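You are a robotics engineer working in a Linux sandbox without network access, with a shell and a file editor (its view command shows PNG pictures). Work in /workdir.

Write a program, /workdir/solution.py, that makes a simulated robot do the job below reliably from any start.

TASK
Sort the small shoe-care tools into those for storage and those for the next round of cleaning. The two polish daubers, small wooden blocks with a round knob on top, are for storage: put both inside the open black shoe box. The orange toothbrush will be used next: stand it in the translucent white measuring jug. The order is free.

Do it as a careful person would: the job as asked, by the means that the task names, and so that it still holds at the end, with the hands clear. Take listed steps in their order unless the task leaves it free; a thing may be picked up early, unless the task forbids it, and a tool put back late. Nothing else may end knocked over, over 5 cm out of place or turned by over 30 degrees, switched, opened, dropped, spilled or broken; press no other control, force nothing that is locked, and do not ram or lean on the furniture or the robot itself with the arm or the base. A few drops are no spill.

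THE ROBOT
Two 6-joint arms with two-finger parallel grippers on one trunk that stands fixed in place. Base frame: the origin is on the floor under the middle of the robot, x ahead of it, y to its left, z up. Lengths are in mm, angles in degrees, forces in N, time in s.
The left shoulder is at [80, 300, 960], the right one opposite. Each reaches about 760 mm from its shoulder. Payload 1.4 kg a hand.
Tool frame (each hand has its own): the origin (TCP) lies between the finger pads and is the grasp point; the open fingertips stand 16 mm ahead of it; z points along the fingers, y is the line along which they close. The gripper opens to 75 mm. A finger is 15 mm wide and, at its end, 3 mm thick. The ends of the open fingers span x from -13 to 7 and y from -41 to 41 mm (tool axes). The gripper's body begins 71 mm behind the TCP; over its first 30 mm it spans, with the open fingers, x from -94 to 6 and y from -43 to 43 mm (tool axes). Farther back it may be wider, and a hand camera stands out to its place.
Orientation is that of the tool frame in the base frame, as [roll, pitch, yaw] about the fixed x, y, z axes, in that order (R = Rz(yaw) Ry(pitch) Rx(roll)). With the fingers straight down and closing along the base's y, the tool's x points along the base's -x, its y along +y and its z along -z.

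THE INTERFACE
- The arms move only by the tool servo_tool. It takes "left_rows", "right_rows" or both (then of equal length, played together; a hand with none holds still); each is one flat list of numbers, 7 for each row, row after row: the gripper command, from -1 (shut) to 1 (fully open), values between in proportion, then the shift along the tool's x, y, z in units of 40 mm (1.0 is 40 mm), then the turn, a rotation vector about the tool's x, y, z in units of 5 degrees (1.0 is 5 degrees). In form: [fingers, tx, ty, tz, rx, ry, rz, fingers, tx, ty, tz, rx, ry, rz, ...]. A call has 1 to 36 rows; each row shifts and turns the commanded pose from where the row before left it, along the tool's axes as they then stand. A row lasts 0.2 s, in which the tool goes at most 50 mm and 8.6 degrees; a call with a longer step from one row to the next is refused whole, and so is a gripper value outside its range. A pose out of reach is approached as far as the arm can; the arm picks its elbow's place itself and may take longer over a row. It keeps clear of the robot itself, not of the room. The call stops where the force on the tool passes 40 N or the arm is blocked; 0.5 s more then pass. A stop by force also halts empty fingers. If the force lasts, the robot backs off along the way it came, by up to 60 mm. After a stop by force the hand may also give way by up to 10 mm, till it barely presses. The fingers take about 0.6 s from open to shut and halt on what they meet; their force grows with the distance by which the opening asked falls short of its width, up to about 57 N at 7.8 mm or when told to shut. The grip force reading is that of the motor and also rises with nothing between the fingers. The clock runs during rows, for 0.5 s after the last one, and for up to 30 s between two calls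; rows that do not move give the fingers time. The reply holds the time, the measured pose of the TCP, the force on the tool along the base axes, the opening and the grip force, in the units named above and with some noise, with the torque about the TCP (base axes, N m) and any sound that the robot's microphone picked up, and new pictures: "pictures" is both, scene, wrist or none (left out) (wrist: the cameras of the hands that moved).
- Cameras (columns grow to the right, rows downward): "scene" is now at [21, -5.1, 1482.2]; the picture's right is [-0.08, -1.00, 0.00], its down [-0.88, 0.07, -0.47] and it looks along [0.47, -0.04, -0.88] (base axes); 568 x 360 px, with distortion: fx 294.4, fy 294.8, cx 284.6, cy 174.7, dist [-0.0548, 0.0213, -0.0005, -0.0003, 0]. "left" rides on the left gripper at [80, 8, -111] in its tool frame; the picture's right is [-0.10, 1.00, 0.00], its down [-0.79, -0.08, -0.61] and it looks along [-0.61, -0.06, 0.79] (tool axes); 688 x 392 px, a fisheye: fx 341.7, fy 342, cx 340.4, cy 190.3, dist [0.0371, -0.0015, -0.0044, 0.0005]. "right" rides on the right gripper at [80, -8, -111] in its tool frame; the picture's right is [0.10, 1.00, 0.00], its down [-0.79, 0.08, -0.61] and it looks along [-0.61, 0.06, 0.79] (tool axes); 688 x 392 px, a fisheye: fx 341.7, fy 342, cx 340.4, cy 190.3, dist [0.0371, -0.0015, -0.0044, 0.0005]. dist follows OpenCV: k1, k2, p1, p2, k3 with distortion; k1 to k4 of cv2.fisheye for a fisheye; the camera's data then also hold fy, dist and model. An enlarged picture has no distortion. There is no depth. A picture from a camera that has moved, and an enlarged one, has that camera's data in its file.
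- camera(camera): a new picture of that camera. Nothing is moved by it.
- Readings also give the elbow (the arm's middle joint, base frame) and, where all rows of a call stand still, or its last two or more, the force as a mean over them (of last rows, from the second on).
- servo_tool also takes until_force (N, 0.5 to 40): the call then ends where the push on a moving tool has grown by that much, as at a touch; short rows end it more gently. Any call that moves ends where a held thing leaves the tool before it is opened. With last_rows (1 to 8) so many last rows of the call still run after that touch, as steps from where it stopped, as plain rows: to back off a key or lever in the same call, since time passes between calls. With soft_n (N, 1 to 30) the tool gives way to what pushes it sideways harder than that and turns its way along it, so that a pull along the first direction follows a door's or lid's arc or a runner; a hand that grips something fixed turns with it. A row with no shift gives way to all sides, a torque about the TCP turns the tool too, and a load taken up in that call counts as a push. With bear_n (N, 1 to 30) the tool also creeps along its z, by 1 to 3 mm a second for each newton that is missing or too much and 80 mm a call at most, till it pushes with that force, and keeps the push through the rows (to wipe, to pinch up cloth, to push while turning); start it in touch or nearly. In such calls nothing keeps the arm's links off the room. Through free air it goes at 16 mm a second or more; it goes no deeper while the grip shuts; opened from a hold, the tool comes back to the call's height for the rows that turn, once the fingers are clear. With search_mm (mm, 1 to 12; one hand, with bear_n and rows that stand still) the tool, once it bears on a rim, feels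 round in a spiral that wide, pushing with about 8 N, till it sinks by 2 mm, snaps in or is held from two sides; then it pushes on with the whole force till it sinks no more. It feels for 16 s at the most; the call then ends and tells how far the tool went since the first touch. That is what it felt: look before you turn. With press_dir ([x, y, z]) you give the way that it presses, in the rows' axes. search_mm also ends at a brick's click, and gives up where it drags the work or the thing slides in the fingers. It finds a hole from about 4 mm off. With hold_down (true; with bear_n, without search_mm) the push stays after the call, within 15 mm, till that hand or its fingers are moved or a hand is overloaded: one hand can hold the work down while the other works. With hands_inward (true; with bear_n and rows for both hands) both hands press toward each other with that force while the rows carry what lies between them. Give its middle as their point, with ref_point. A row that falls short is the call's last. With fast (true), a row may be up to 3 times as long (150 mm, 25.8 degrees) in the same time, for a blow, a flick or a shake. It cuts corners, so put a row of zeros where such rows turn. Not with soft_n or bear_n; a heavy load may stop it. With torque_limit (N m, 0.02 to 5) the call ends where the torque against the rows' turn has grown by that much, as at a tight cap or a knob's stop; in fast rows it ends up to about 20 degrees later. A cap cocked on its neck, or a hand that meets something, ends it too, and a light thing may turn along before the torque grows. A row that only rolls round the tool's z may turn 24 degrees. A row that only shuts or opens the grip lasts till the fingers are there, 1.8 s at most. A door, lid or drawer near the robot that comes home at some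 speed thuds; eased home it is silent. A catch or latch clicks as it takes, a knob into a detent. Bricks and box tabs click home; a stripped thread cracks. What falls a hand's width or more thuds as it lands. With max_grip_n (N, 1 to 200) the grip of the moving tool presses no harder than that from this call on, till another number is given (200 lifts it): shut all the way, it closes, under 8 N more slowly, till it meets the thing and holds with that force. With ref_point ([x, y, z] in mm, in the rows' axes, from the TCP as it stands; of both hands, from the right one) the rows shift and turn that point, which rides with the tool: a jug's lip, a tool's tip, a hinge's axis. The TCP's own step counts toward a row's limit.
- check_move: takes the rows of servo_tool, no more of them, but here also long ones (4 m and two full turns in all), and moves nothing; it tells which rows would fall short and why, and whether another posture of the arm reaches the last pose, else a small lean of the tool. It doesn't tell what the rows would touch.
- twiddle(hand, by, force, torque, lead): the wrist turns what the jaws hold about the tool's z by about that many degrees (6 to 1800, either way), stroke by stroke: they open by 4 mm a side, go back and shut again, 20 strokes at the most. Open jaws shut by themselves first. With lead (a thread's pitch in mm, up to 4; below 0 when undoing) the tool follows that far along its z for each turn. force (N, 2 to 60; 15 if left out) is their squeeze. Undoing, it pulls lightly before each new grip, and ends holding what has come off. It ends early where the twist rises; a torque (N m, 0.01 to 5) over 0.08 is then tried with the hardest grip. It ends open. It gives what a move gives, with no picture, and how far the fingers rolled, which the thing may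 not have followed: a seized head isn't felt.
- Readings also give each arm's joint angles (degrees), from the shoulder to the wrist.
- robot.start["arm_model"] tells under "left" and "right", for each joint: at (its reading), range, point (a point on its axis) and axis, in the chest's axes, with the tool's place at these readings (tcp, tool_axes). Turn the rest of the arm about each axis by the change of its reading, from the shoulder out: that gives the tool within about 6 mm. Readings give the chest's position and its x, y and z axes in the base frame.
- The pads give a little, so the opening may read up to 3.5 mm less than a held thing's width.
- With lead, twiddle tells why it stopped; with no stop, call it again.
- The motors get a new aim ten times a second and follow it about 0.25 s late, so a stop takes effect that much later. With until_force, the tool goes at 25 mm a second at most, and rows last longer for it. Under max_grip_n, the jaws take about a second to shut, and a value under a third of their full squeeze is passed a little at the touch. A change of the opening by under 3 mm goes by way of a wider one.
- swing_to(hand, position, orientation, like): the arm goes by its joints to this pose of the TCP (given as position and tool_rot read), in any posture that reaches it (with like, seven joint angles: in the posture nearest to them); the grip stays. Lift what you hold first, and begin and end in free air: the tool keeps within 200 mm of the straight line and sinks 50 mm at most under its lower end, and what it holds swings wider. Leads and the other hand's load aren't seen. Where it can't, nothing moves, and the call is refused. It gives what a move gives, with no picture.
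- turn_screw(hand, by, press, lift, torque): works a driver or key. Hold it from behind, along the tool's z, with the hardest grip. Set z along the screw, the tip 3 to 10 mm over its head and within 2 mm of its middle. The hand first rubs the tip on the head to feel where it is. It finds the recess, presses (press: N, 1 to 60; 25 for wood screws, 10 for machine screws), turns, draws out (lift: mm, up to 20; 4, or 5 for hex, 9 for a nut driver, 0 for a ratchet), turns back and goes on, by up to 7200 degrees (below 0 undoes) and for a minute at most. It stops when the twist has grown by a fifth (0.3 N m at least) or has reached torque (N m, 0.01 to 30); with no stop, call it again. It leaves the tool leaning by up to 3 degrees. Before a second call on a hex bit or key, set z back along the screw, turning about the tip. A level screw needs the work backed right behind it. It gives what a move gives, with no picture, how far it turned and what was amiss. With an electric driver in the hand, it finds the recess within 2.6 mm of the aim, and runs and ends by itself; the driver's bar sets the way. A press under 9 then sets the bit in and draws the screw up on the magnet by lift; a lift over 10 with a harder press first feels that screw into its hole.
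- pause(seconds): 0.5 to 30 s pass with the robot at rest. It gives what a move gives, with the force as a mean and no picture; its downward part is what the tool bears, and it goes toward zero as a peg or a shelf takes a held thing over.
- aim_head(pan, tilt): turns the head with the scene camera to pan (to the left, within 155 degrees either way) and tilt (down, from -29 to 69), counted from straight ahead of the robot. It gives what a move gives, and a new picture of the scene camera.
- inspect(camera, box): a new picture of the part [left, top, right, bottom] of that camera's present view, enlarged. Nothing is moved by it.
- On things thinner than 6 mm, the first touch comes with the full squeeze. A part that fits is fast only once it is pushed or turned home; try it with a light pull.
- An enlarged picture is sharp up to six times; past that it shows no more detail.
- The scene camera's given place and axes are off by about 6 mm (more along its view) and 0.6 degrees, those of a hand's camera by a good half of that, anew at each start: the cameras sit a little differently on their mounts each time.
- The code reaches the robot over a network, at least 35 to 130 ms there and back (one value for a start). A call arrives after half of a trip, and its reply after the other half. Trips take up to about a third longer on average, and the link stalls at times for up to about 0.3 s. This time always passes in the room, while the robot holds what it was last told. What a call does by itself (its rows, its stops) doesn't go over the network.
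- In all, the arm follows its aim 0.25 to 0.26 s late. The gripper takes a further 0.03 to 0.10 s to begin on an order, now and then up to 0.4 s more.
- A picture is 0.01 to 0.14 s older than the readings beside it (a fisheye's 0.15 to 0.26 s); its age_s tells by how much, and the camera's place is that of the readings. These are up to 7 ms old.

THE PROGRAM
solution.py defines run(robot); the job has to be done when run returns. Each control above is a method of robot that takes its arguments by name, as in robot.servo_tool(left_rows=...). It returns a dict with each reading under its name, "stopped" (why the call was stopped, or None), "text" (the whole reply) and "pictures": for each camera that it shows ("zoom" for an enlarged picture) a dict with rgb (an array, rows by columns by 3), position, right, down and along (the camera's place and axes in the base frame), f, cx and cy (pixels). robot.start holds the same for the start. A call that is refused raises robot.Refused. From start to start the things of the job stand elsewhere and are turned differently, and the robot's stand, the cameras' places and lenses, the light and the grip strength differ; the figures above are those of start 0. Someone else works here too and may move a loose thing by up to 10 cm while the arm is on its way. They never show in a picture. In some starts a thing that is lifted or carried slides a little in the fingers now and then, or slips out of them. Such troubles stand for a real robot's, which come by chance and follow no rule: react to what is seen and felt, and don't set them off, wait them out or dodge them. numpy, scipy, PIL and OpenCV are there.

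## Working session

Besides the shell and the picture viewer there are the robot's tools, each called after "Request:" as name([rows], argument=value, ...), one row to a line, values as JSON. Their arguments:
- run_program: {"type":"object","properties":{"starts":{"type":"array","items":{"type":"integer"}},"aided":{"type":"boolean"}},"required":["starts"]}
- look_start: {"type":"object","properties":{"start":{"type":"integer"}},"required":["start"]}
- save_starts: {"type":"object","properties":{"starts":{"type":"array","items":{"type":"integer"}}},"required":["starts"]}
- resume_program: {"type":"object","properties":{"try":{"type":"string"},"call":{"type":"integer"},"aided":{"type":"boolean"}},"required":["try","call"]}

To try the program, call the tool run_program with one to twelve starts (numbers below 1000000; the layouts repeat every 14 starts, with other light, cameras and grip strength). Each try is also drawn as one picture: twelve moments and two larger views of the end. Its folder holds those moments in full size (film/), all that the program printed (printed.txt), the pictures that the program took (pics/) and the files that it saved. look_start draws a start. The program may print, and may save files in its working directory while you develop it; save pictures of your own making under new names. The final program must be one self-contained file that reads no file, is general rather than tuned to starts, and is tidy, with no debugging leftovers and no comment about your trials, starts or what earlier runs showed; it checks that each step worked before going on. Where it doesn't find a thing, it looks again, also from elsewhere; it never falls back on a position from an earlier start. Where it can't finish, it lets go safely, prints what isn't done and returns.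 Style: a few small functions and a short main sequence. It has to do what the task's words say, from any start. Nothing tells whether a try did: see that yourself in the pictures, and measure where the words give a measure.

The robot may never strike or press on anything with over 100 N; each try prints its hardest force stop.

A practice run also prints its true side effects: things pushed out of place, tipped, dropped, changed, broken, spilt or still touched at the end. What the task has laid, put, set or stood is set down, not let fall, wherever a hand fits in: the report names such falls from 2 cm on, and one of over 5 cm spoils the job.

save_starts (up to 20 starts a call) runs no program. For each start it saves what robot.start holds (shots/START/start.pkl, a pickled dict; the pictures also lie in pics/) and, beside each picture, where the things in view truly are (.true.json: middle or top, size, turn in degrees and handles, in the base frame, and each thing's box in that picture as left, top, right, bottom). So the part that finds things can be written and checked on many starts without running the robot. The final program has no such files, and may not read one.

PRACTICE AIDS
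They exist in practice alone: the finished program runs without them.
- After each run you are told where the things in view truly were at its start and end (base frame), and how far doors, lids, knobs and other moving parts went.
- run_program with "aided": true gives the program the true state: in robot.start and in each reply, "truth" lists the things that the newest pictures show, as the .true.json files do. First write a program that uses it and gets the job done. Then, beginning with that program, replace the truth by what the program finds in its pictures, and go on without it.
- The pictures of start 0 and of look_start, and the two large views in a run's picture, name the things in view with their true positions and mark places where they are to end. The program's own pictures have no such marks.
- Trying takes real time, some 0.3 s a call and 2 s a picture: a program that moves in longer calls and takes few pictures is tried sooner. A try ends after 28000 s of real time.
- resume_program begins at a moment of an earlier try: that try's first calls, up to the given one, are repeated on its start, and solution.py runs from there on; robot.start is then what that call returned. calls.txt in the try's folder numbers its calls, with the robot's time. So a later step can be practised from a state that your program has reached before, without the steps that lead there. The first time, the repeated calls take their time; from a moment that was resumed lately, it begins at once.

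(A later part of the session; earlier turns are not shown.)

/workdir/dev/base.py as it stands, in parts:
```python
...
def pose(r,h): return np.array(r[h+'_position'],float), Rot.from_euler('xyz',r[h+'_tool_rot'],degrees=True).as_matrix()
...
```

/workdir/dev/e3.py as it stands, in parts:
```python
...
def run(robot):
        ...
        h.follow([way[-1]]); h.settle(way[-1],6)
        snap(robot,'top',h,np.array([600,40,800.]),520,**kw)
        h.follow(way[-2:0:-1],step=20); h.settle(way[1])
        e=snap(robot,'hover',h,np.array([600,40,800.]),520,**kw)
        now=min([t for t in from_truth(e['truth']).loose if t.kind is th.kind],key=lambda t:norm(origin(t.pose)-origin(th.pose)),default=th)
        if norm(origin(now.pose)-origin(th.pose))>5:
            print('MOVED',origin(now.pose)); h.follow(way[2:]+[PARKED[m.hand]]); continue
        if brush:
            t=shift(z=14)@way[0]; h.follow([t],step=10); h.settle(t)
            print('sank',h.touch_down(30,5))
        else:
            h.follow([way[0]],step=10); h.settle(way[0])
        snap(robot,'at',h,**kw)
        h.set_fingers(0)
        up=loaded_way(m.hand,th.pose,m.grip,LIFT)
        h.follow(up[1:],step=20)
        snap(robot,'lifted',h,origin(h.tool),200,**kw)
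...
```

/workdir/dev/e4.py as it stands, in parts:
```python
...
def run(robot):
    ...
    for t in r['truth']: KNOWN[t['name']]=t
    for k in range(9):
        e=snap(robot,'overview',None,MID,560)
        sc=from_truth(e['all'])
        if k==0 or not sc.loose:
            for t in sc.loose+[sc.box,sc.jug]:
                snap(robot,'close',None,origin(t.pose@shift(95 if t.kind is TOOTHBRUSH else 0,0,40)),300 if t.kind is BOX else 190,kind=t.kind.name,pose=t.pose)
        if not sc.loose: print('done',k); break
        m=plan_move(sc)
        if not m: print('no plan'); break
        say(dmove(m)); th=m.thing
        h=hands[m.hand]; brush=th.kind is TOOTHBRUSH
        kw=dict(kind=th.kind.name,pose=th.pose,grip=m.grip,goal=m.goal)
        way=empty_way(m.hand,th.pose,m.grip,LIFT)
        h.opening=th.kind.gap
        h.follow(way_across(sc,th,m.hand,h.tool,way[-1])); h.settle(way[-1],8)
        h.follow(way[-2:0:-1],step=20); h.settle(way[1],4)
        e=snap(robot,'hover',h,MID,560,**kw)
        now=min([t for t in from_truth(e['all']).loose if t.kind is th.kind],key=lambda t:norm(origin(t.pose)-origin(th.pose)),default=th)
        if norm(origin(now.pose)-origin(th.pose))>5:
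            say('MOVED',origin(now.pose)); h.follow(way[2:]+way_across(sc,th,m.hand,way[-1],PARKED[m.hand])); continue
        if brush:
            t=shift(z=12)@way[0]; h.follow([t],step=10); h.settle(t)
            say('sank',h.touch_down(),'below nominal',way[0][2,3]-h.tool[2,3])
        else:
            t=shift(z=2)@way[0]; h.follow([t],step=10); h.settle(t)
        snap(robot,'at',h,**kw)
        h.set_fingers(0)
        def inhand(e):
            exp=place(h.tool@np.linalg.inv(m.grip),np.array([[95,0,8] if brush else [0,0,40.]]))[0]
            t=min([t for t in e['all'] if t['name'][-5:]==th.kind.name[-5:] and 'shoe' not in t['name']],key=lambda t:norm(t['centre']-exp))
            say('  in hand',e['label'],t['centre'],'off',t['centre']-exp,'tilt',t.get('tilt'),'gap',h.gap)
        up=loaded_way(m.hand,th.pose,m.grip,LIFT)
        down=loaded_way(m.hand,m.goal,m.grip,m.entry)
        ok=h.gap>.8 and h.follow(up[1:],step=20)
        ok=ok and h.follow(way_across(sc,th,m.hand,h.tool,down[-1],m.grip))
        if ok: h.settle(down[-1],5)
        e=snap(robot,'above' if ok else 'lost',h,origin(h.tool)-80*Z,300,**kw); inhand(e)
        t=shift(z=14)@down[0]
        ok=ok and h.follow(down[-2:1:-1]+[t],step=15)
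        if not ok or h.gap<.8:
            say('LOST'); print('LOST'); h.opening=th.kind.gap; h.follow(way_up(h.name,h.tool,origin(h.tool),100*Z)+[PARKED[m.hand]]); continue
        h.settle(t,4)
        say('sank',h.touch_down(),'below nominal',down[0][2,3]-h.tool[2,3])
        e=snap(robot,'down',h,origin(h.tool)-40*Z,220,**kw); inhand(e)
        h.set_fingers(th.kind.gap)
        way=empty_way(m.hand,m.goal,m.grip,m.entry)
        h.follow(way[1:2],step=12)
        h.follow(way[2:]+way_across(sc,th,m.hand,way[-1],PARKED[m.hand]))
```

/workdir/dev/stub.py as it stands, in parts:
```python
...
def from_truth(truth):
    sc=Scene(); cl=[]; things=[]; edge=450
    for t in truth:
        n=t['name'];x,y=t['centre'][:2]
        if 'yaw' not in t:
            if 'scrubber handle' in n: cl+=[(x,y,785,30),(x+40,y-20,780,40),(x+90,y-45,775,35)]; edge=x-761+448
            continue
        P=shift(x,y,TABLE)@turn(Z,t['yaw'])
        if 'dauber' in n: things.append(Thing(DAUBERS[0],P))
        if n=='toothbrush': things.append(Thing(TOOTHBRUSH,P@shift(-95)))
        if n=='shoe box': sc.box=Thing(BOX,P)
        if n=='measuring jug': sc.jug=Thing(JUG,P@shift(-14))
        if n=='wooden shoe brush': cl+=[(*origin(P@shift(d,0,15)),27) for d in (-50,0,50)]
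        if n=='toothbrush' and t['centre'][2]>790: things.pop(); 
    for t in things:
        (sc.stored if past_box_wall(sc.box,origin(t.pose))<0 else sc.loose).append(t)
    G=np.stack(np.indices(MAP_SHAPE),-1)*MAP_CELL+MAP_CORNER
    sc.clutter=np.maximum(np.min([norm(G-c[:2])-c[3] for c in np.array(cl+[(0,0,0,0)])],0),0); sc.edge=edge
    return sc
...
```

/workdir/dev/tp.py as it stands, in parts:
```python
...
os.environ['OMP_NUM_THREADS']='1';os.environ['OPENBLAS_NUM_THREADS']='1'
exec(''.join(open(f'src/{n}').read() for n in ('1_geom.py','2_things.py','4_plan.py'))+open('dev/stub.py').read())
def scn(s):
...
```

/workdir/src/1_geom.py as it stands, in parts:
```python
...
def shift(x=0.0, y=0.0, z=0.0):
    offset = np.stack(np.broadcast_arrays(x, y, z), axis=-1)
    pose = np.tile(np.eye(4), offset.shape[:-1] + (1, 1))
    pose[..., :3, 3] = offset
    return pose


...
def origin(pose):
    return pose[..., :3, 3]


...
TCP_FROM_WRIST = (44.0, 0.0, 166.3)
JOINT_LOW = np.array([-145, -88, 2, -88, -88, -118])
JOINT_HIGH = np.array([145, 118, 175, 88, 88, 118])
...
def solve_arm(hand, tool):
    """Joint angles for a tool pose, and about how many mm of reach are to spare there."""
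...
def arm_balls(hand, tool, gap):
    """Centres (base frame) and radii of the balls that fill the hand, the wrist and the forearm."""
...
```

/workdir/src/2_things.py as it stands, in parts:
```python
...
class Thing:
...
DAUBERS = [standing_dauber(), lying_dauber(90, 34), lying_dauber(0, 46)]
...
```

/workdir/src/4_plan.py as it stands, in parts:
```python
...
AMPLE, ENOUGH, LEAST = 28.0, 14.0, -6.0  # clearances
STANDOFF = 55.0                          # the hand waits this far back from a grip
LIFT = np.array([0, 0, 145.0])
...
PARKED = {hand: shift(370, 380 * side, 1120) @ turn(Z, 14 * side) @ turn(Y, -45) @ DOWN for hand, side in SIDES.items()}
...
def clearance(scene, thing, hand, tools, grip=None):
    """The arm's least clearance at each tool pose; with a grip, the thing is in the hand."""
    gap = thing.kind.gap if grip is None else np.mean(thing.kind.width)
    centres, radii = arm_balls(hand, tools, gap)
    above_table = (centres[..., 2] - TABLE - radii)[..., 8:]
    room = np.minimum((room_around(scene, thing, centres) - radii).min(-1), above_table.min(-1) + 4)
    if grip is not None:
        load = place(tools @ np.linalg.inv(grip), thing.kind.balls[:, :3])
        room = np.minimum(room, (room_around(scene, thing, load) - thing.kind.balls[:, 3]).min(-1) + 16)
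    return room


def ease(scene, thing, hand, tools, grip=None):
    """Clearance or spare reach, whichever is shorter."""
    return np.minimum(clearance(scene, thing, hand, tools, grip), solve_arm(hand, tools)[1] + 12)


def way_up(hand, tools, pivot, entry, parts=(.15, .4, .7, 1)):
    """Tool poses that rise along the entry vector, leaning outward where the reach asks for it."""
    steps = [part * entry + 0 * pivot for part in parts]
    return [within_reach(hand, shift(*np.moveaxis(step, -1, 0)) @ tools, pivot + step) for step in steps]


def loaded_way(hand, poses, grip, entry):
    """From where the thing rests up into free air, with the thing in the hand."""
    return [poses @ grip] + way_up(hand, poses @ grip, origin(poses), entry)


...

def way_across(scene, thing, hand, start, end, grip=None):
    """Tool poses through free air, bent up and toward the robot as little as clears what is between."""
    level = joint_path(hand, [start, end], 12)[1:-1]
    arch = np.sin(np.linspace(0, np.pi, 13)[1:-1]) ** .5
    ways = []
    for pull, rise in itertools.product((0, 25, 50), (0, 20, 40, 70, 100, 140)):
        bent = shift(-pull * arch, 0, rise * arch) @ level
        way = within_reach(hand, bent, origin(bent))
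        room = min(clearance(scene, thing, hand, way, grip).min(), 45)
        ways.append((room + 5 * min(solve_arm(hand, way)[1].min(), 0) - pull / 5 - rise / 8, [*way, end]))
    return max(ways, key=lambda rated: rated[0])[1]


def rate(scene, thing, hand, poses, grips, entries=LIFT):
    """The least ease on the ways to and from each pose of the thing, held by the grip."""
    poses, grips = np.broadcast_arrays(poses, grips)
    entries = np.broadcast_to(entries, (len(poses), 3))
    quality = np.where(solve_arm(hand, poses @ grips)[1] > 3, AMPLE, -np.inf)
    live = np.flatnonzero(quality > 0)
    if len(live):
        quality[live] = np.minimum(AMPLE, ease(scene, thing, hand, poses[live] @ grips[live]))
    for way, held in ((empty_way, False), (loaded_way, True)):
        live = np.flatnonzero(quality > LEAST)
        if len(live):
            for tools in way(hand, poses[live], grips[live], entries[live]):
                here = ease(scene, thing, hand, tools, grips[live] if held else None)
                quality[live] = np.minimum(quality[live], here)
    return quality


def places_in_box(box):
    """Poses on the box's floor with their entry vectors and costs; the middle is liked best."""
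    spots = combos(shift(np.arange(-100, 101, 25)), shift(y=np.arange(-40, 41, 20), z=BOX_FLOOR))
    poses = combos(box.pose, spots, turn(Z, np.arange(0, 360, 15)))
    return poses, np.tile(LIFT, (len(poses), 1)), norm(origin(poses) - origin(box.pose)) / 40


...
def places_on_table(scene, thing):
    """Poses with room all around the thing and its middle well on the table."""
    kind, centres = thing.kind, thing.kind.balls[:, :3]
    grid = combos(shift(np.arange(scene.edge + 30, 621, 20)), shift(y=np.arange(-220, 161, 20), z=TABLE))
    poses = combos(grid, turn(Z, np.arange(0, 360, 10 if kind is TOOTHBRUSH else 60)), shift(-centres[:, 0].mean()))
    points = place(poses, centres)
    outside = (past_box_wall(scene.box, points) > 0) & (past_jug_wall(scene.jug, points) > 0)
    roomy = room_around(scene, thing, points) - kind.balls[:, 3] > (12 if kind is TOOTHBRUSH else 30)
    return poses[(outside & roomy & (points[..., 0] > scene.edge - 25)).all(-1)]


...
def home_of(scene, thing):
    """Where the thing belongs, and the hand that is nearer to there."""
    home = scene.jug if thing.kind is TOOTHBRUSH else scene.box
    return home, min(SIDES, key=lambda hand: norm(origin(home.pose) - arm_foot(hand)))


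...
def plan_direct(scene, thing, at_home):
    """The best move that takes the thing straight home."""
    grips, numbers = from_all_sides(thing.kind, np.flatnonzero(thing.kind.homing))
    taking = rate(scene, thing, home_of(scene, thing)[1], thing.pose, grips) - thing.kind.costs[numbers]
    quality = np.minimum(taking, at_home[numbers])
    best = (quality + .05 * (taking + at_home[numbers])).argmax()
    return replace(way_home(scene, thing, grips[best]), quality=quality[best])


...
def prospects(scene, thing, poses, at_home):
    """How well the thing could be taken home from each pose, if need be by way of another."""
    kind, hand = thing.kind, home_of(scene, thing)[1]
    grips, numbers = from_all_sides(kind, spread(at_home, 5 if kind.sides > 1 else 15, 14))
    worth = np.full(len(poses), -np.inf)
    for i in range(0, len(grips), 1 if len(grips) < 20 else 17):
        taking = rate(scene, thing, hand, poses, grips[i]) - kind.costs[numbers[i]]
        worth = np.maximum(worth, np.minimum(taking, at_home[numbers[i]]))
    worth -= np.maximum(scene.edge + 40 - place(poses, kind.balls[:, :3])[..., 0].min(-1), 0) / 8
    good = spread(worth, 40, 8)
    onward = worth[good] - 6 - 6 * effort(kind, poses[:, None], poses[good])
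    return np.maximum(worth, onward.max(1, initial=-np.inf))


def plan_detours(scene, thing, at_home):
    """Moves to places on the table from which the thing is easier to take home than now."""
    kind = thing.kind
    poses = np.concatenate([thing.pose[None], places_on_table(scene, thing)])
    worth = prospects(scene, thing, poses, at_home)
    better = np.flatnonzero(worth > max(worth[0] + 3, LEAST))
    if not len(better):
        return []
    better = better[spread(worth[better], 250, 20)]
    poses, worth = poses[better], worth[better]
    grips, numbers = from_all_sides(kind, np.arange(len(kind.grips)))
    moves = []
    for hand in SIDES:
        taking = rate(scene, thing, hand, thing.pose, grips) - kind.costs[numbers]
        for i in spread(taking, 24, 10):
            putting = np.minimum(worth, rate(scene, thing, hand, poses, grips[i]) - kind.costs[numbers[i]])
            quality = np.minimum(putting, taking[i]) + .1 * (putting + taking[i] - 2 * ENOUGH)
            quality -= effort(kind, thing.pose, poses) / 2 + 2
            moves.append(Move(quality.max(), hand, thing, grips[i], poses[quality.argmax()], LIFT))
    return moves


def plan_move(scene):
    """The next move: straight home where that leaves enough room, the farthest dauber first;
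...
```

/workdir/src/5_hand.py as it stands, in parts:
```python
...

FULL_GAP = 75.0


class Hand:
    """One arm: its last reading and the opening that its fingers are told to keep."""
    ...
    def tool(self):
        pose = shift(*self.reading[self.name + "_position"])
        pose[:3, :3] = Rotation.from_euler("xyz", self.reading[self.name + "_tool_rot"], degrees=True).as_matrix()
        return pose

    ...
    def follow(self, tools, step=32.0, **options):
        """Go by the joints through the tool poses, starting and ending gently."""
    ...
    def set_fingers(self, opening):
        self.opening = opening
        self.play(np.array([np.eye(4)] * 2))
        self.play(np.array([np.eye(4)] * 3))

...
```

View /workdir/runs/006_start7/film/09_209s.png

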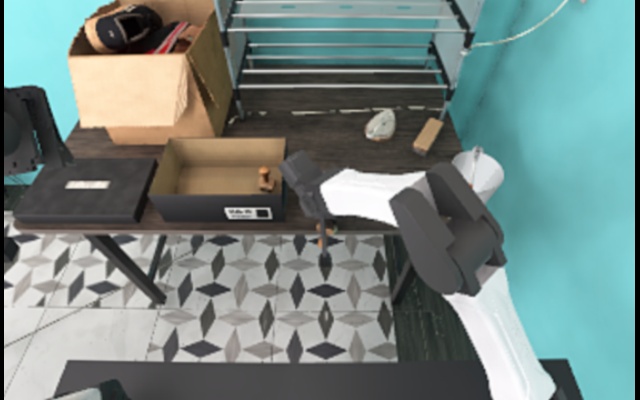

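```bash
cd /workdir && python3 - <<'EOF'
s=open('src/4_plan.py').read()
s=s.replace('''    gap = thing.kind.gap if grip is None else np.mean(thing.kind.width)
    centres, radii = arm_balls(hand, tools, gap)
''','''    centres, radii = arm_balls(hand, tools, thing.kind.gap)
''')
i=s.index('def loaded_way'); j=s.index('def way_across')
s=s[:i]+'''def lift_way(hand, poses, grip, entry=LIFT):
    """From where the thing rests up into free air."""
    return [poses @ grip] + way_up(hand, poses @ grip, origin(poses), entry)


def reach_way(hand, poses, grip, entry=LIFT):
    """From the grip back along the fingers and up into free air."""
    back = poses @ grip @ shift(z=-STANDOFF)
    return [poses @ grip, back] + way_up(hand, back, origin(back), entry * [0, 0, .75], (.35, .7, 1))


'''+s[j:]
i=s.index('def rate('); j=s.index('def places_in_box')
s=s[:i]+'''def rate(scene, thing, hand, poses, grips, entries=LIFT, taking=False):
    """The least ease in putting the thing down at each pose with the grip, or in taking it there."""
    poses, grips = np.broadcast_arrays(poses, grips)
    entries = np.broadcast_to(entries, (len(poses), 3))
    quality = np.where(solve_arm(hand, poses @ grips)[1] > 3, AMPLE, -np.inf)
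    live = np.flatnonzero(quality > 0)
    if len(live):
        quality[live] = np.minimum(AMPLE, ease(scene, thing, hand, poses[live] @ grips[live]))
    for way in (lift_way, reach_way) if taking else (lift_way,):
        live = np.flatnonzero(quality > LEAST)
        if len(live):
            for tools in way(hand, poses[live], grips[live], entries[live]):
                here = ease(scene, thing, hand, tools, grips[live] if way is lift_way else None)
                quality[live] = np.minimum(quality[live], here)
    return quality


'''+s[j:]
s=s.replace("taking = rate(scene, thing, home_of(scene, thing)[1], thing.pose, grips) - thing.kind.costs[numbers]","hand = home_of(scene, thing)[1]\n    taking = rate(scene, thing, hand, thing.pose, grips, taking=True) - thing.kind.costs[numbers]")
s=s.replace("taking = rate(scene, thing, hand, poses, grips[i]) - kind","taking = rate(scene, thing, hand, poses, grips[i], taking=True) - kind")
s=s.replace("taking = rate(scene, thing, hand, thing.pose, grips) - kind","taking = rate(scene, thing, hand, thing.pose, grips, taking=True) - kind")
s=s.replace('''def way_up(''','''def roomy_gap(scene, thing, hand, tool):
    """An opening as much wider than the least one as there is room for."""
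    spare = clearance(scene, thing, hand, tool[None])[0] - ENOUGH
    return min(thing.kind.gap + 2 * np.clip(spare, 0, 10), FULL_GAP)


def way_up(''')
open('src/4_plan.py','w').write(s)
s=open('src/5_hand.py').read()
s=s.replace("FULL_GAP = 75.0\n\n\n","")
open('src/5_hand.py','w').write(s)
s=open('src/1_geom.py').read()
s=s.replace("JOINT_LOW =","FULL_GAP = 75.0\nJOINT_LOW =")
open('src/1_geom.py','w').write(s)
for f in ('dev/tp.py','dev/e4.py'):
    s=open(f).read().replace('loaded_way','lift_way').replace('empty_way','reach_way')
    if 'e4' in f:
        i=s.index("        h.set_fingers(th.kind.gap)\n        way=")
        s=s[:i]+'''        h.set_fingers(roomy_gap(sc,th,m.hand,h.tool))
        way=way_up(m.hand,h.tool,origin(h.tool),m.entry)
        h.follow(way[:2],step=15)
        h.follow(way[2:]+way_across(sc,th,m.hand,way[-1],PARKED[m.hand]))
'''
        s=s.replace("h.opening=th.kind.gap\n","h.opening=th.kind.gap if brush else roomy_gap(sc,th,m.hand,way[0])\n")
        s=s.replace("t=shift(z=12)@way[0]","t=shift(z=14)@way[0]").replace("t=shift(z=14)@down[0]","t=shift(z=16)@down[0]")
        s=s.replace("        m=plan_move(sc)\n","        if min(t.pose[0,3] for t in sc.loose)<330: print('floor'); break\n        m=plan_move(sc)\n")
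    open(f,'w').write(s)
s=open('dev/stub.py').read()
s=s.replace("if 'dauber' in n: things.append(Thing(DAUBERS[0],P))","""if 'dauber' in n:
            things.append(Thing(DAUBERS[0],P))
            if t.get('tilt',0)>30: print('TOPPLED',t)""")
open('dev/stub.py','w').write(s)
EOF
(python3 dev/tp.py 0 1 2 3 4 5 6 > /tmp/a.txt & python3 dev/tp.py 7 8 9 10 11 12 13 > /tmp/b.txt; wait; cat /tmp/a.txt /tmp/b.txt | grep -E "DETOUR|NONE|Q -?1?[0-9] " | cut -c1-150); dev/build.sh src/1_geom.py src/2_things.py src/4_plan.py src/5_hand.py dev/stub.py dev/e4.py
```

```text
0 t1.1 dauber Q 16 home left p[687.  21. 808.] tilt 60 az 9 yz 0 sp 8 ->  p[594. 297. 811.] tilt 60 az 77 yz 0 sp 12 | room 37 sp 13 top 14 xmin 585
0 t3.7 toothbrush Q 21 DETOUR right p[555. -78. 767.] tilt 20 az 29 yz 0 sp 32 ->  p[510. -86. 767.] tilt 20 az 130 yz 0 sp 24 | room 42 sp 15 top 28 
1 t1.4 toothbrush Q 15 home right p[477. -26. 765.] tilt 48 az 6 yz 0 sp 160 ->  p[ 561. -226.  893.] tilt 16 az 74 yz -0 sp 32 | room 52 sp 12 top 4 
2 t0.9 dauber Q 16 home left p[707. -10. 808.] tilt 63 az -26 yz 0 sp 13 ->  p[598. 306. 811.] tilt 63 az 59 yz 0 sp 76 | room 28 sp 16 top 17 xmin 59
2 t1.4 toothbrush Q 15 home right p[537. -81. 765.] tilt 48 az -18 yz 0 sp 119 ->  p[ 536. -317.  893.] tilt 16 az -84 yz -0 sp 37 | room 45 sp 22 top
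3 t4.7 toothbrush Q 15 DETOUR left p[599. -17. 765.] tilt 45 az -7 yz -8 sp 42 ->  p[502.  13. 765.] tilt 45 az -68 yz -8 sp 115 | room 65 sp 17 top 0
3 t1.6 toothbrush Q 17 home right p[532. -44. 768.] tilt 18 az 94 yz 8 sp 15 ->  p[ 489. -251.  895.] tilt 55 az -60 yz 3 sp 85 | room 42 sp 12 top 0 
5 t4.5 toothbrush Q 12 DETOUR right p[555. -27. 766.] tilt 39 az -15 yz -16 sp 40 ->  p[465.  45. 766.] tilt 39 az 119 yz -16 sp 16 | room 52 sp 12 to
5 t4.2 toothbrush Q 22 DETOUR right p[459.  51. 767.] tilt 21 az -19 yz 8 sp 41 ->  p[514. -16. 767.] tilt 21 az -9 yz 8 sp 48 | room 49 sp 19 top 0 x
5 t1.9 dauber Q 9 home left p[697.  72. 808.] tilt 63 az 22 yz 0 sp 7 ->  p[641. 200. 811.] tilt 63 az -21 yz 0 sp 137 | room 55 sp 23 top 14 xmin 641
6 t5.6 toothbrush Q 18 DETOUR left p[483. -64. 765.] tilt 45 az -11 yz 8 sp 92 ->  p[400.  94. 765.] tilt 45 az -62 yz 8 sp 101 | room 52 sp 64 top 23
6 t2.4 dauber Q 13 DETOUR right p[651.  27. 808.] tilt 57 az 63 yz 0 sp 9 ->  p[549. -40. 808.] tilt 57 az -18 yz 0 sp 103 | room 58 sp 23 top -0 xmin
7 t1.4 dauber Q 2 DETOUR right p[684.  46. 808.] tilt 66 az 54 yz 0 sp 7 ->  p[609.  22. 808.] tilt 66 az 72 yz 0 sp 53 | room 52 sp 14 top -0 xmin 60
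7 t0.8 dauber Q 14 home left p[609.  21. 808.] tilt 60 az 30 yz 0 sp 17 ->  p[651. 266. 811.] tilt 60 az 60 yz 0 sp 18 | room 41 sp 13 top 18 xmin 604
8 t1.9 dauber Q 14 home left p[663.  31. 808.] tilt 45 az -11 yz 0 sp 9 ->  p[513. 310. 811.] tilt 45 az 86 yz 0 sp 50 | room 57 sp 13 top 16 xmin 507
8 t4.6 toothbrush Q 25 DETOUR right p[ 501. -107.  768.] tilt 12 az 26 yz 0 sp 59 ->  p[ 543. -148.  768.] tilt 12 az 120 yz 0 sp 26 | room 69 sp 16 t
10 t5.1 toothbrush Q 23 DETOUR left p[545.  41. 766.] tilt 40 az -1 yz 0 sp 93 ->  p[478. -46. 766.] tilt 40 az -90 yz 0 sp 67 | room 50 sp 16 top 60 
10 t2.4 dauber Q 11 home left p[702. 138. 808.] tilt 63 az 31 yz 0 sp 13 ->  p[601. 313. 811.] tilt 63 az -63 yz 0 sp 64 | room 17 sp 15 top -0 xmin 5
11 t1.3 toothbrush Q 15 home right p[ 578. -114.  765.] tilt 48 az 14 yz 0 sp 134 ->  p[ 579. -319.  893.] tilt 16 az 57 yz -0 sp 13 | room 43 sp 9 to
12 t0.9 dauber Q 16 home left p[686.  73. 808.] tilt 57 az 16 yz 0 sp 15 ->  p[592. 357. 811.] tilt 57 az 79 yz 0 sp 29 | room 30 sp 16 top 6 xmin 573
12 t1.5 toothbrush Q 15 home right p[660. -53. 765.] tilt 48 az 7 yz 0 sp 32 ->  p[ 541. -308.  893.] tilt 16 az -74 yz -0 sp 49 | room 45 sp 15 top 0
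13 t1.5 toothbrush Q 15 home right p[ 458. -155.  765.] tilt 48 az 0 yz 0 sp 107 ->  p[ 469. -362.  893.] tilt 16 az 96 yz -0 sp 32 | room 49 sp 23 to
```

```bash
cd /workdir && sed -i 's/scene.edge + 30, 621/scene.edge + 45, 621/' src/4_plan.py && python3 dev/tp.py 5 6 | cut -c1-150; dev/build.sh src/1_geom.py src/2_things.py src/4_plan.py src/5_hand.py dev/stub.py dev/e4.py
```

```text
5 t2.2 dauber Q 26 home left p[529.  20. 809.] tilt 24 az -0 yz 0 sp 31 ->  p[567. 233. 812.] tilt 24 az -90 yz 0 sp 21 | room 28 sp 13 top 14 xmin 52
5 t4.1 toothbrush Q 11 DETOUR right p[555. -29. 766.] tilt 36 az 6 yz 0 sp 68 ->  p[499.  39. 766.] tilt 36 az 110 yz 0 sp 6 | room 51 sp 12 top 0 xmi
5 t3.8 toothbrush Q 19 DETOUR right p[496.  43. 768.] tilt 9 az 47 yz 8 sp 28 ->  p[492. -18. 768.] tilt 9 az 87 yz 8 sp 16 | room 38 sp 14 top 14 xmi
5 t2.2 toothbrush Q 25 home right p[489. -15. 767.] tilt 24 az -30 yz 0 sp 30 ->  p[ 564. -203.  896.] tilt 47 az 5 yz 0 sp 143 | room 37 sp 15 top 2 
5 t1.9 dauber Q 9 home left p[697.  72. 808.] tilt 63 az 22 yz 0 sp 7 ->  p[641. 200. 811.] tilt 63 az -21 yz 0 sp 137 | room 55 sp 23 top 14 xmin 641
6 t2.7 dauber Q 27 home left p[445.  31. 811.] tilt 6 az -99 yz 0 sp 48 ->  p[540. 227. 814.] tilt 6 az 2 yz 0 sp 23 | room 53 sp 12 top 19 xmin 440
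6 t5.5 toothbrush Q 18 DETOUR right p[516. -76. 768.] tilt 9 az 44 yz 8 sp 29 ->  p[497. -87. 768.] tilt 9 az -157 yz 8 sp 22 | room 52 sp 18 top 0 xm
6 t2.6 toothbrush Q 25 home right p[424. -27. 767.] tilt 24 az -40 yz 0 sp 71 ->  p[ 511. -255.  896.] tilt 47 az 63 yz 0 sp 113 | room 48 sp 13 top 1
6 t2.4 dauber Q 13 DETOUR right p[651.  27. 808.] tilt 57 az 63 yz 0 sp 9 ->  p[564. -40. 808.] tilt 57 az -18 yz 0 sp 92 | room 58 sp 23 top -0 xmin 
6 t1.2 dauber Q 26 home left p[560. -39. 808.] tilt 36 az -30 yz 0 sp 33 ->  p[566. 155. 811.] tilt 36 az -91 yz 0 sp 23 | room 49 sp 14 top 8 xmin 55
```

Request:
run_program(starts=[14,15,16,17,20,22,23,24,25,26,27,32], aided=true)

```text
start 14: the program ran to its end; ended at 180 s after 116 calls; force stops 0; side effects: none; picture: runs/008_start14/film.png
truly, at the start (base frame, mm): black polish dauber middle [464.0, -1.0, 790.0], turned -83.0 degrees; shoe box middle [584.0, 243.0, 808.0], turned -79.0 degrees; brown polish dauber middle [686.0, 21.0, 790.0], turned 33.0 degrees; toothbrush middle [518.0, -98.0, 758.0], turned 29.0 degrees; measuring jug middle [553.0, -283.0, 822.0], turned 172.0 degrees; box lid middle [560.0, 620.0, 768.0], turned -90.0 degrees; wooden shoe brush middle [765.0, -335.0, 767.0], turned -32.0 degrees; front box flap middle [730.0, 485.0, 954.0], turned to 0.1 degrees (shut -245.0, open 0.0); scrubber handle middle [761.0, -171.0, 803.0], turned to 14.9 degrees (shut 0.0, open 80.0); white scrubber middle [828.0, -205.0, 778.0], turned -27.0 degrees
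truly, at the end (base frame, mm): black polish dauber middle [572.0, 216.0, 794.0], turned -79.0 degrees; shoe box middle [584.0, 243.0, 808.0], turned -79.0 degrees; brown polish dauber middle [599.0, 299.0, 794.0], turned 103.0 degrees; toothbrush middle [574.0, -287.0, 834.0], turned 13.0 degrees; measuring jug middle [553.0, -283.0, 822.0], turned 173.0 degrees; front box flap middle [730.0, 485.0, 954.0], turned to 0.1 degrees (shut -245.0, open 0.0)
truly, parts that move: front box flap turns from -245 (shut) to 0 (open) degrees: 0.1 at the start, 0.1 to 0.1 on the way, 0.1 at the end; scrubber handle turns from 0 (shut) to 80 (open) degrees: 14.9 at the start, 14.9 to 14.9 on the way, 14.9 at the end; right box flap turns from -255 (shut) to 0 (open) degrees: 0.1 at the start, 0.1 to 0.1 on the way, 0.1 at the end
done 5

start 15: the program ran to its end; ended at 120 s after 86 calls; force stops 0; side effects: none; picture: runs/008_start15/film.png
truly, at the start (base frame, mm): black polish dauber middle [475.0, 112.0, 790.0], turned -171.0 degrees; shoe box middle [528.0, 371.0, 808.0], turned 80.0 degrees; brown polish dauber middle [626.0, 121.0, 790.0], turned -107.0 degrees; toothbrush middle [528.0, -21.0, 758.0], turned -174.0 degrees; measuring jug middle [540.0, -249.0, 822.0], turned 179.0 degrees; wooden shoe brush middle [765.0, -235.0, 767.0], turned -32.0 degrees; scrubber handle middle [761.0, -71.0, 803.0], turned to 14.9 degrees (shut 0.0, open 80.0); front box flap middle [730.0, 585.0, 954.0], turned to 0.1 degrees (shut -245.0, open 0.0)
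truly, at the end (base frame, mm): black polish dauber middle [485.0, 354.0, 794.0], turned -54.0 degrees; shoe box middle [528.0, 371.0, 808.0], turned 80.0 degrees; brown polish dauber middle [542.0, 424.0, 794.0], turned -54.0 degrees; toothbrush middle [557.0, -234.0, 839.0], turned 75.0 degrees; measuring jug middle [540.0, -249.0, 822.0], turned 179.0 degrees
truly, parts that move: scrubber handle turns from 0 (shut) to 80 (open) degrees: 14.9 at the start, 14.9 to 14.9 on the way, 14.9 at the end; front box flap turns from -245 (shut) to 0 (open) degrees: 0.1 at the start, 0.1 to 0.1 on the way, 0.1 at the end; right box flap turns from -255 (shut) to 0 (open) degrees: 0.1 at the start, 0.1 to 0.1 on the way, 0.1 at the end
done 3

start 16: the program ran to its end; ended at 125 s after 90 calls; force stops 0; side effects: none; picture: runs/008_start16/film.png
truly, at the start (base frame, mm): black polish dauber middle [501.0, 69.0, 790.0], turned 166.0 degrees; shoe box middle [593.0, 280.0, 808.0], turned 80.0 degrees; brown polish dauber middle [705.0, -9.0, 790.0], turned -170.0 degrees; toothbrush middle [586.0, -97.0, 758.0], turned 162.0 degrees; measuring jug middle [523.0, -284.0, 822.0], turned 141.0 degrees; wooden shoe brush middle [765.0, -285.0, 767.0], turned -32.0 degrees; front box flap middle [730.0, 535.0, 954.0], turned to 0.1 degrees (shut -245.0, open 0.0); scrubber handle middle [761.0, -121.0, 803.0], turned to 14.9 degrees (shut 0.0, open 80.0); box lid middle [560.0, 670.0, 768.0], turned -90.0 degrees
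truly, at the end (base frame, mm): black polish dauber middle [576.0, 261.0, 794.0], turned -112.0 degrees; shoe box middle [593.0, 280.0, 808.0], turned 80.0 degrees; brown polish dauber middle [603.0, 335.0, 794.0], turned -71.0 degrees; toothbrush middle [538.0, -308.0, 839.0], turned -86.0 degrees; measuring jug middle [523.0, -284.0, 822.0], turned 141.0 degrees; front box flap middle [730.0, 535.0, 954.0], turned to 0.1 degrees (shut -245.0, open 0.0)
truly, parts that move: front box flap turns from -245 (shut) to 0 (open) degrees: 0.1 at the start, 0.1 to 0.1 on the way, 0.1 at the end; scrubber handle turns from 0 (shut) to 80 (open) degrees: 14.9 at the start, 14.9 to 14.9 on the way, 14.9 at the end; right box flap turns from -255 (shut) to 0 (open) degrees: 0.1 at the start, 0.1 to 0.1 on the way, 0.1 at the end
done 3

start 17: the program ran to its end; ended at 174 s after 115 calls; force stops 0; side effects: none; picture: runs/008_start17/film.png
truly, at the start (base frame, mm): black polish dauber middle [560.0, 116.0, 790.0], turned -59.0 degrees; shoe box middle [565.0, 282.0, 808.0], turned -1.0 degrees; brown polish dauber middle [664.0, 122.0, 790.0], turned -35.0 degrees; toothbrush middle [615.0, -18.0, 758.0], turned 1.0 degrees; measuring jug middle [482.0, -236.0, 822.0], turned 126.0 degrees; wooden shoe brush middle [715.0, -235.0, 767.0], turned -32.0 degrees; scrubber handle middle [711.0, -71.0, 803.0], turned to 14.9 degrees (shut 0.0, open 80.0); front box flap middle [680.0, 585.0, 954.0], turned to 0.1 degrees (shut -245.0, open 0.0); white scrubber middle [778.0, -105.0, 778.0], turned -27.0 degrees; scrubber pad middle [771.0, -101.0, 759.0]; box lid middle [510.0, 720.0, 768.0], turned -90.0 degrees
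truly, at the end (base frame, mm): black polish dauber middle [546.0, 259.0, 794.0], turned 103.0 degrees; shoe box middle [565.0, 282.0, 808.0], turned -1.0 degrees; brown polish dauber middle [631.0, 278.0, 794.0], turned -60.0 degrees; toothbrush middle [504.0, -263.0, 837.0], turned -58.0 degrees; measuring jug middle [482.0, -236.0, 822.0], turned 126.0 degrees; front box flap middle [680.0, 585.0, 954.0], turned to 0.1 degrees (shut -245.0, open 0.0)
truly, parts that move: scrubber handle turns from 0 (shut) to 80 (open) degrees: 14.9 at the start, 14.9 to 14.9 on the way, 14.9 at the end; front box flap turns from -245 (shut) to 0 (open) degrees: 0.1 at the start, 0.1 to 0.1 on the way, 0.1 at the end; right box flap turns from -255 (shut) to 0 (open) degrees: 0.1 at the start, 0.1 to 0.1 on the way, 0.1 at the end
done 4

start 20: the program ran to its end; ended at 212 s after 138 calls; force stops 0; side effects: none; picture: runs/008_start20/film.png
truly, at the start (base frame, mm): black polish dauber middle [444.0, 24.0, 790.0], turned -87.0 degrees; shoe box middle [567.0, 227.0, 808.0], turned 89.0 degrees; brown polish dauber middle [651.0, 26.0, 790.0], turned 21.0 degrees; toothbrush middle [560.0, -90.0, 758.0], turned -19.0 degrees; measuring jug middle [521.0, -251.0, 822.0], turned 33.0 degrees; wooden shoe brush middle [715.0, -335.0, 767.0], turned -32.0 degrees; front box flap middle [680.0, 485.0, 954.0], turned to 0.1 degrees (shut -245.0, open 0.0); scrubber handle middle [711.0, -171.0, 803.0], turned to 14.9 degrees (shut 0.0, open 80.0); box lid middle [510.0, 620.0, 768.0], turned -90.0 degrees; white scrubber middle [778.0, -205.0, 778.0], turned -27.0 degrees; scrubber pad middle [771.0, -201.0, 759.0]
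truly, at the end (base frame, mm): black polish dauber middle [551.0, 235.0, 794.0], turned 13.0 degrees; shoe box middle [567.0, 227.0, 808.0], turned 89.0 degrees; brown polish dauber middle [561.0, 158.0, 794.0], turned -109.0 degrees; toothbrush middle [517.0, -246.0, 839.0], turned 57.0 degrees; measuring jug middle [521.0, -251.0, 822.0], turned 33.0 degrees; front box flap middle [680.0, 485.0, 954.0], turned to 0.1 degrees (shut -245.0, open 0.0); box lid middle [510.0, 620.0, 768.0], turned -90.0 degrees
truly, parts that move: front box flap turns from -245 (shut) to 0 (open) degrees: 0.1 at the start, 0.1 to 0.1 on the way, 0.1 at the end; scrubber handle turns from 0 (shut) to 80 (open) degrees: 14.9 at the start, 14.9 to 14.9 on the way, 14.9 at the end; right box flap turns from -255 (shut) to 0 (open) degrees: 0.1 at the start, 0.1 to 0.1 on the way, 0.1 at the end
done 5

start 22: the program ran to its end; ended at 259 s after 159 calls; force stops 0; side effects: none; picture: runs/008_start22/film.png
truly, at the start (base frame, mm): black polish dauber middle [644.0, -36.0, 790.0], turned 156.0 degrees; shoe box middle [512.0, 261.0, 808.0], turned -91.0 degrees; brown polish dauber middle [664.0, 31.0, 790.0], turned 67.0 degrees; toothbrush middle [512.0, -102.0, 758.0], turned 26.0 degrees; measuring jug middle [518.0, -357.0, 822.0], turned -43.0 degrees; box lid middle [560.0, 620.0, 768.0], turned -90.0 degrees; front box flap middle [730.0, 485.0, 954.0], turned to 0.1 degrees (shut -245.0, open 0.0); wooden shoe brush middle [765.0, -335.0, 767.0], turned -32.0 degrees; scrubber handle middle [761.0, -171.0, 803.0], turned to 14.9 degrees (shut 0.0, open 80.0)
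truly, at the end (base frame, mm): black polish dauber middle [507.0, 371.0, 794.0], turned -167.0 degrees; shoe box middle [512.0, 261.0, 808.0], turned -91.0 degrees; brown polish dauber middle [483.0, 198.0, 774.0], turned 180.0 degrees; toothbrush middle [509.0, -341.0, 835.0], turned 92.0 degrees; measuring jug middle [518.0, -357.0, 822.0], turned -43.0 degrees; front box flap middle [730.0, 485.0, 954.0], turned to 0.1 degrees (shut -245.0, open 0.0)
truly, parts that move: front box flap turns from -245 (shut) to 0 (open) degrees: 0.1 at the start, 0.1 to 0.1 on the way, 0.1 at the end; scrubber handle turns from 0 (shut) to 80 (open) degrees: 14.9 at the start, 14.9 to 14.9 on the way, 14.9 at the end; right box flap turns from -255 (shut) to 0 (open) degrees: 0.1 at the start, 0.1 to 0.1 on the way, 0.1 at the end
LOST
TOPPLED {'name': 'brown polish dauber', 'centre': [649.0, 26.0, 770.0], 'size': [46.0, 34.0, 80.0], 'yaw': -112.0, 'tilt': 104, 'foot_top_z': [738.0, 802.0]}
TOPPLED {'name': 'brown polish dauber', 'centre': [649.0, 26.0, 770.0], 'size': [46.0, 34.0, 80.0], 'yaw': -112.0, 'tilt': 104, 'foot_top_z': [738.0, 802.0]}
TOPPLED {'name': 'brown polish dauber', 'centre': [649.0, 26.0, 770.0], 'size': [46.0, 34.0, 80.0], 'yaw': -112.0, 'tilt': 104, 'foot_top_z': [738.0, 802.0]}
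TOPPLED {'name': 'brown polish dauber', 'centre': [649.0, 26.0, 770.0], 'size': [46.0, 34.0, 80.0], 'yaw': -112.0, 'tilt': 104, 'foot_top_z': [738.0, 802.0]}
TOPPLED {'name': 'brown polish dauber', 'centre': [649.0, 26.0, 770.0], 'size': [46.0, 34.0, 80.0], 'yaw': -112.0, 'tilt': 104, 'foot_top_z': [738.0, 802.0]}
TOPPLED {'name': 'brown polish dauber', 'centre': [649.0, 26.0, 770.0], 'size': [46.0, 34.0, 80.0], 'yaw': -112.0, 'tilt': 104, 'foot_top_z': [738.0, 802.0]}
TOPPLED {'name': 'brown polish dauber', 'centre': [649.0, 26.0, 770.0], 'size': [46.0, 34.0, 80.0], 'yaw': -112.0, 'tilt': 104, 'foot_top_z': [738.0, 802.0]}
TOPPLED {'name': 'brown polish dauber', 'centre': [649.0, 26.0, 770.0], 'size': [46.0, 34.0, 80.0], 'yaw': -112.0, 'tilt': 104, 'foot_top_z': [738.0, 802.0]}
TOPPLED {'name': 'brown polish dauber', 'centre': [649.0, 26.0, 770.0], 'size': [46.0, 34.0, 80.0], 'yaw': -112.0, 'tilt': 104, 'foot_top_z': [738.0, 802.0]}
TOPPLED {'name': 'brown polish dauber', 'centre': [649.0, 26.0, 770.0], 'size': [46.0, 34.0, 80.0], 'yaw': -112.0, 'tilt': 104, 'foot_top_z': [738.0, 802.0]}
TOPPLED {'name': 'brown polish dauber', 'centre': [483.0, 198.0, 774.0], 'size': [46.0, 34.0, 80.0], 'yaw': 180.0, 'tilt': 104, 'foot_top_z': [742.0, 806.0]}
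TOPPLED {'name': 'brown polish dauber', 'centre': [483.0, 198.0, 774.0], 'size': [46.0, 34.0, 80.0], 'yaw': 180.0, 'tilt': 104, 'foot_top_z': [742.0, 806.0]}
TOPPLED {'name': 'brown polish dauber', 'centre': [483.0, 198.0, 774.0], 'size': [46.0, 34.0, 80.0], 'yaw': 180.0, 'tilt': 104, 'foot_top_z': [742.0, 806.0]}
done 7

start 23: the program ran to its end; ended at 124 s after 87 calls; force stops 0; side effects: none; picture: runs/008_start23/film.png
truly, at the start (base frame, mm): black polish dauber middle [571.0, -10.0, 790.0], turned -91.0 degrees; shoe box middle [530.0, 310.0, 808.0], turned -76.0 degrees; brown polish dauber middle [646.0, 7.0, 790.0], turned 162.0 degrees; toothbrush middle [518.0, 19.0, 758.0], turned -91.0 degrees; measuring jug middle [524.0, -312.0, 822.0], turned -83.0 degrees; wooden shoe brush middle [715.0, -285.0, 767.0], turned -32.0 degrees; scrubber handle middle [711.0, -121.0, 803.0], turned to 14.9 degrees (shut 0.0, open 80.0); front box flap middle [680.0, 535.0, 954.0], turned to 0.1 degrees (shut -245.0, open 0.0); box lid middle [510.0, 670.0, 768.0], turned -90.0 degrees; white scrubber middle [778.0, -155.0, 778.0], turned -27.0 degrees; scrubber pad middle [771.0, -151.0, 759.0]; charging lead plug middle [795.0, 331.0, 753.0], turned 165.0 degrees
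truly, at the end (base frame, mm): black polish dauber middle [516.0, 378.0, 794.0], turned 44.0 degrees; shoe box middle [530.0, 310.0, 808.0], turned -76.0 degrees; brown polish dauber middle [551.0, 260.0, 794.0], turned 90.0 degrees; toothbrush middle [536.0, -309.0, 841.0], turned -33.0 degrees; measuring jug middle [524.0, -312.0, 822.0], turned -83.0 degrees; front box flap middle [680.0, 535.0, 954.0], turned to 0.1 degrees (shut -245.0, open 0.0)
truly, parts that move: scrubber handle turns from 0 (shut) to 80 (open) degrees: 14.9 at the start, 14.9 to 14.9 on the way, 14.9 at the end; front box flap turns from -245 (shut) to 0 (open) degrees: 0.1 at the start, 0.1 to 0.1 on the way, 0.1 at the end; right box flap turns from -255 (shut) to 0 (open) degrees: 0.1 at the start, 0.1 to 0.1 on the way, 0.1 at the end
done 3

start 24: the program ran to its end; ended at 169 s after 110 calls; force stops 0; side effects: none; picture: runs/008_start24/film.png
truly, at the start (base frame, mm): black polish dauber middle [579.0, 125.0, 790.0], turned -84.0 degrees; shoe box middle [560.0, 340.0, 808.0], turned -90.0 degrees; brown polish dauber middle [701.0, 137.0, 790.0], turned -11.0 degrees; toothbrush middle [561.0, 41.0, 758.0], turned -1.0 degrees; measuring jug middle [640.0, -79.0, 822.0], turned 3.0 degrees; wooden shoe brush middle [765.0, -235.0, 767.0], turned -32.0 degrees; scrubber handle middle [761.0, -71.0, 803.0], turned to 14.9 degrees (shut 0.0, open 80.0); front box flap middle [730.0, 585.0, 954.0], turned to 0.1 degrees (shut -245.0, open 0.0)
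truly, at the end (base frame, mm): black polish dauber middle [562.0, 385.0, 794.0], turned -60.0 degrees; shoe box middle [560.0, 340.0, 808.0], turned -90.0 degrees; brown polish dauber middle [577.0, 288.0, 794.0], turned -105.0 degrees; toothbrush middle [643.0, -74.0, 841.0], turned 17.0 degrees; measuring jug middle [640.0, -79.0, 822.0], turned 3.0 degrees; front box flap middle [730.0, 585.0, 954.0], turned to 0.1 degrees (shut -245.0, open 0.0)
truly, parts that move: scrubber handle turns from 0 (shut) to 80 (open) degrees: 14.9 at the start, 14.9 to 14.9 on the way, 14.9 at the end; front box flap turns from -245 (shut) to 0 (open) degrees: 0.1 at the start, 0.1 to 0.1 on the way, 0.1 at the end; right box flap turns from -255 (shut) to 0 (open) degrees: 0.1 at the start, 0.1 to 0.1 on the way, 0.1 at the end
done 4

start 25: the program ran to its end; ended at 139 s after 90 calls; force stops 0; side effects: none; picture: runs/008_start25/film.png
truly, at the start (base frame, mm): black polish dauber middle [566.0, 12.0, 790.0], turned -155.0 degrees; shoe box middle [557.0, 267.0, 808.0], turned 67.0 degrees; brown polish dauber middle [649.0, -25.0, 790.0], turned -19.0 degrees; toothbrush middle [628.0, -101.0, 758.0], turned -166.0 degrees; measuring jug middle [558.0, -351.0, 822.0], turned -123.0 degrees; box lid middle [560.0, 620.0, 768.0], turned -90.0 degrees; wooden shoe brush middle [765.0, -335.0, 767.0], turned -32.0 degrees; front box flap middle [730.0, 485.0, 954.0], turned to 0.1 degrees (shut -245.0, open 0.0); scrubber handle middle [761.0, -171.0, 803.0], turned to 14.9 degrees (shut 0.0, open 80.0); white scrubber middle [828.0, -205.0, 778.0], turned -27.0 degrees
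truly, at the end (base frame, mm): black polish dauber middle [536.0, 203.0, 794.0], turned -84.0 degrees; shoe box middle [557.0, 267.0, 808.0], turned 67.0 degrees; brown polish dauber middle [586.0, 324.0, 794.0], turned 83.0 degrees; toothbrush middle [570.0, -331.0, 833.0], turned 55.0 degrees; measuring jug middle [558.0, -351.0, 822.0], turned -122.0 degrees; front box flap middle [730.0, 485.0, 954.0], turned to 0.1 degrees (shut -245.0, open 0.0)
truly, parts that move: front box flap turns from -245 (shut) to 0 (open) degrees: 0.1 at the start, 0.1 to 0.1 on the way, 0.1 at the end; scrubber handle turns from 0 (shut) to 80 (open) degrees: 14.9 at the start, 14.9 to 14.9 on the way, 14.9 at the end; right box flap turns from -255 (shut) to 0 (open) degrees: 0.1 at the start, 0.1 to 0.1 on the way, 0.1 at the end
done 4

start 26: the program ran to its end; ended at 118 s after 87 calls; force stops 0; side effects: none; picture: runs/008_start26/film.png
truly, at the start (base frame, mm): black polish dauber middle [617.0, 48.0, 790.0], turned -61.0 degrees; shoe box middle [593.0, 306.0, 808.0], turned 91.0 degrees; brown polish dauber middle [685.0, 73.0, 790.0], turned -152.0 degrees; toothbrush middle [711.0, -47.0, 758.0], turned -173.0 degrees; measuring jug middle [521.0, -281.0, 822.0], turned 166.0 degrees; wooden shoe brush middle [765.0, -285.0, 767.0], turned -32.0 degrees; front box flap middle [730.0, 535.0, 954.0], turned to 0.1 degrees (shut -245.0, open 0.0); scrubber handle middle [761.0, -121.0, 803.0], turned to 14.9 degrees (shut 0.0, open 80.0); box lid middle [560.0, 670.0, 768.0], turned -90.0 degrees
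truly, at the end (base frame, mm): black polish dauber middle [578.0, 278.0, 794.0], turned -44.0 degrees; shoe box middle [593.0, 306.0, 808.0], turned 91.0 degrees; brown polish dauber middle [594.0, 356.0, 794.0], turned -90.0 degrees; toothbrush middle [538.0, -303.0, 840.0], turned -80.0 degrees; measuring jug middle [521.0, -281.0, 822.0], turned 166.0 degrees; front box flap middle [730.0, 535.0, 954.0], turned to 0.1 degrees (shut -245.0, open 0.0)
truly, parts that move: front box flap turns from -245 (shut) to 0 (open) degrees: 0.1 at the start, 0.1 to 0.1 on the way, 0.1 at the end; scrubber handle turns from 0 (shut) to 80 (open) degrees: 14.9 at the start, 14.9 to 14.9 on the way, 14.9 at the end; right box flap turns from -255 (shut) to 0 (open) degrees: 0.1 at the start, 0.1 to 0.1 on the way, 0.1 at the end
done 3

start 27: the program ran to its end; ended at 124 s after 88 calls; force stops 0; side effects: none; picture: runs/008_start27/film.png
truly, at the start (base frame, mm): black polish dauber middle [510.0, -3.0, 790.0], turned 157.0 degrees; shoe box middle [503.0, 263.0, 808.0], turned 1.0 degrees; brown polish dauber middle [648.0, 49.0, 790.0], turned -53.0 degrees; toothbrush middle [510.0, -155.0, 758.0], turned -180.0 degrees; measuring jug middle [470.0, -372.0, 822.0], turned 96.0 degrees; front box flap middle [680.0, 485.0, 954.0], turned to 0.1 degrees (shut -245.0, open 0.0); box lid middle [510.0, 620.0, 768.0], turned -90.0 degrees; charging lead plug middle [795.0, 281.0, 753.0], turned 165.0 degrees; wooden shoe brush middle [715.0, -335.0, 767.0], turned -32.0 degrees; scrubber handle middle [711.0, -171.0, 803.0], turned to 14.9 degrees (shut 0.0, open 80.0)
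truly, at the end (base frame, mm): black polish dauber middle [476.0, 260.0, 794.0], turned 121.0 degrees; shoe box middle [503.0, 263.0, 808.0], turned 1.0 degrees; brown polish dauber middle [564.0, 263.0, 794.0], turned -44.0 degrees; toothbrush middle [473.0, -368.0, 841.0], turned 102.0 degrees; measuring jug middle [470.0, -372.0, 822.0], turned 96.0 degrees; front box flap middle [680.0, 485.0, 954.0], turned to 0.1 degrees (shut -245.0, open 0.0); box lid middle [510.0, 620.0, 768.0], turned -90.0 degrees
truly, parts that move: front box flap turns from -245 (shut) to 0 (open) degrees: 0.1 at the start, 0.1 to 0.1 on the way, 0.1 at the end; scrubber handle turns from 0 (shut) to 80 (open) degrees: 14.9 at the start, 14.9 to 14.9 on the way, 14.9 at the end; right box flap turns from -255 (shut) to 0 (open) degrees: 0.1 at the start, 0.1 to 0.1 on the way, 0.1 at the end
done 3

start 32: the program ran to its end; ended at 190 s after 120 calls; force stops 0; side effects: none; picture: runs/008_start32/film.png
truly, at the start (base frame, mm): black polish dauber middle [471.0, 78.0, 790.0], turned 126.0 degrees; shoe box middle [473.0, 325.0, 808.0], turned -94.0 degrees; brown polish dauber middle [637.0, 167.0, 790.0], turned -88.0 degrees; toothbrush middle [470.0, -29.0, 758.0], turned 153.0 degrees; measuring jug middle [470.0, -252.0, 822.0], turned 13.0 degrees; front box flap middle [680.0, 535.0, 954.0], turned to 0.1 degrees (shut -245.0, open 0.0); box lid middle [510.0, 670.0, 768.0], turned -90.0 degrees; wooden shoe brush middle [715.0, -285.0, 767.0], turned -32.0 degrees
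truly, at the end (base frame, mm): black polish dauber middle [477.0, 324.0, 794.0], turned 177.0 degrees; shoe box middle [473.0, 325.0, 808.0], turned -94.0 degrees; brown polish dauber middle [480.0, 377.0, 794.0], turned 14.0 degrees; toothbrush middle [475.0, -242.0, 842.0], turned 35.0 degrees; measuring jug middle [470.0, -252.0, 822.0], turned 13.0 degrees; front box flap middle [680.0, 535.0, 954.0], turned to 0.1 degrees (shut -245.0, open 0.0)
truly, parts that move: front box flap turns from -245 (shut) to 0 (open) degrees: 0.1 at the start, 0.1 to 0.1 on the way, 0.1 at the end; right box flap turns from -255 (shut) to 0 (open) degrees: 0.1 at the start, 0.1 to 0.1 on the way, 0.1 at the end; scrubber handle turns from 0 (shut) to 80 (open) degrees: 14.9 at the start, 14.9 to 14.9 on the way, 14.9 at the end
done 5
```

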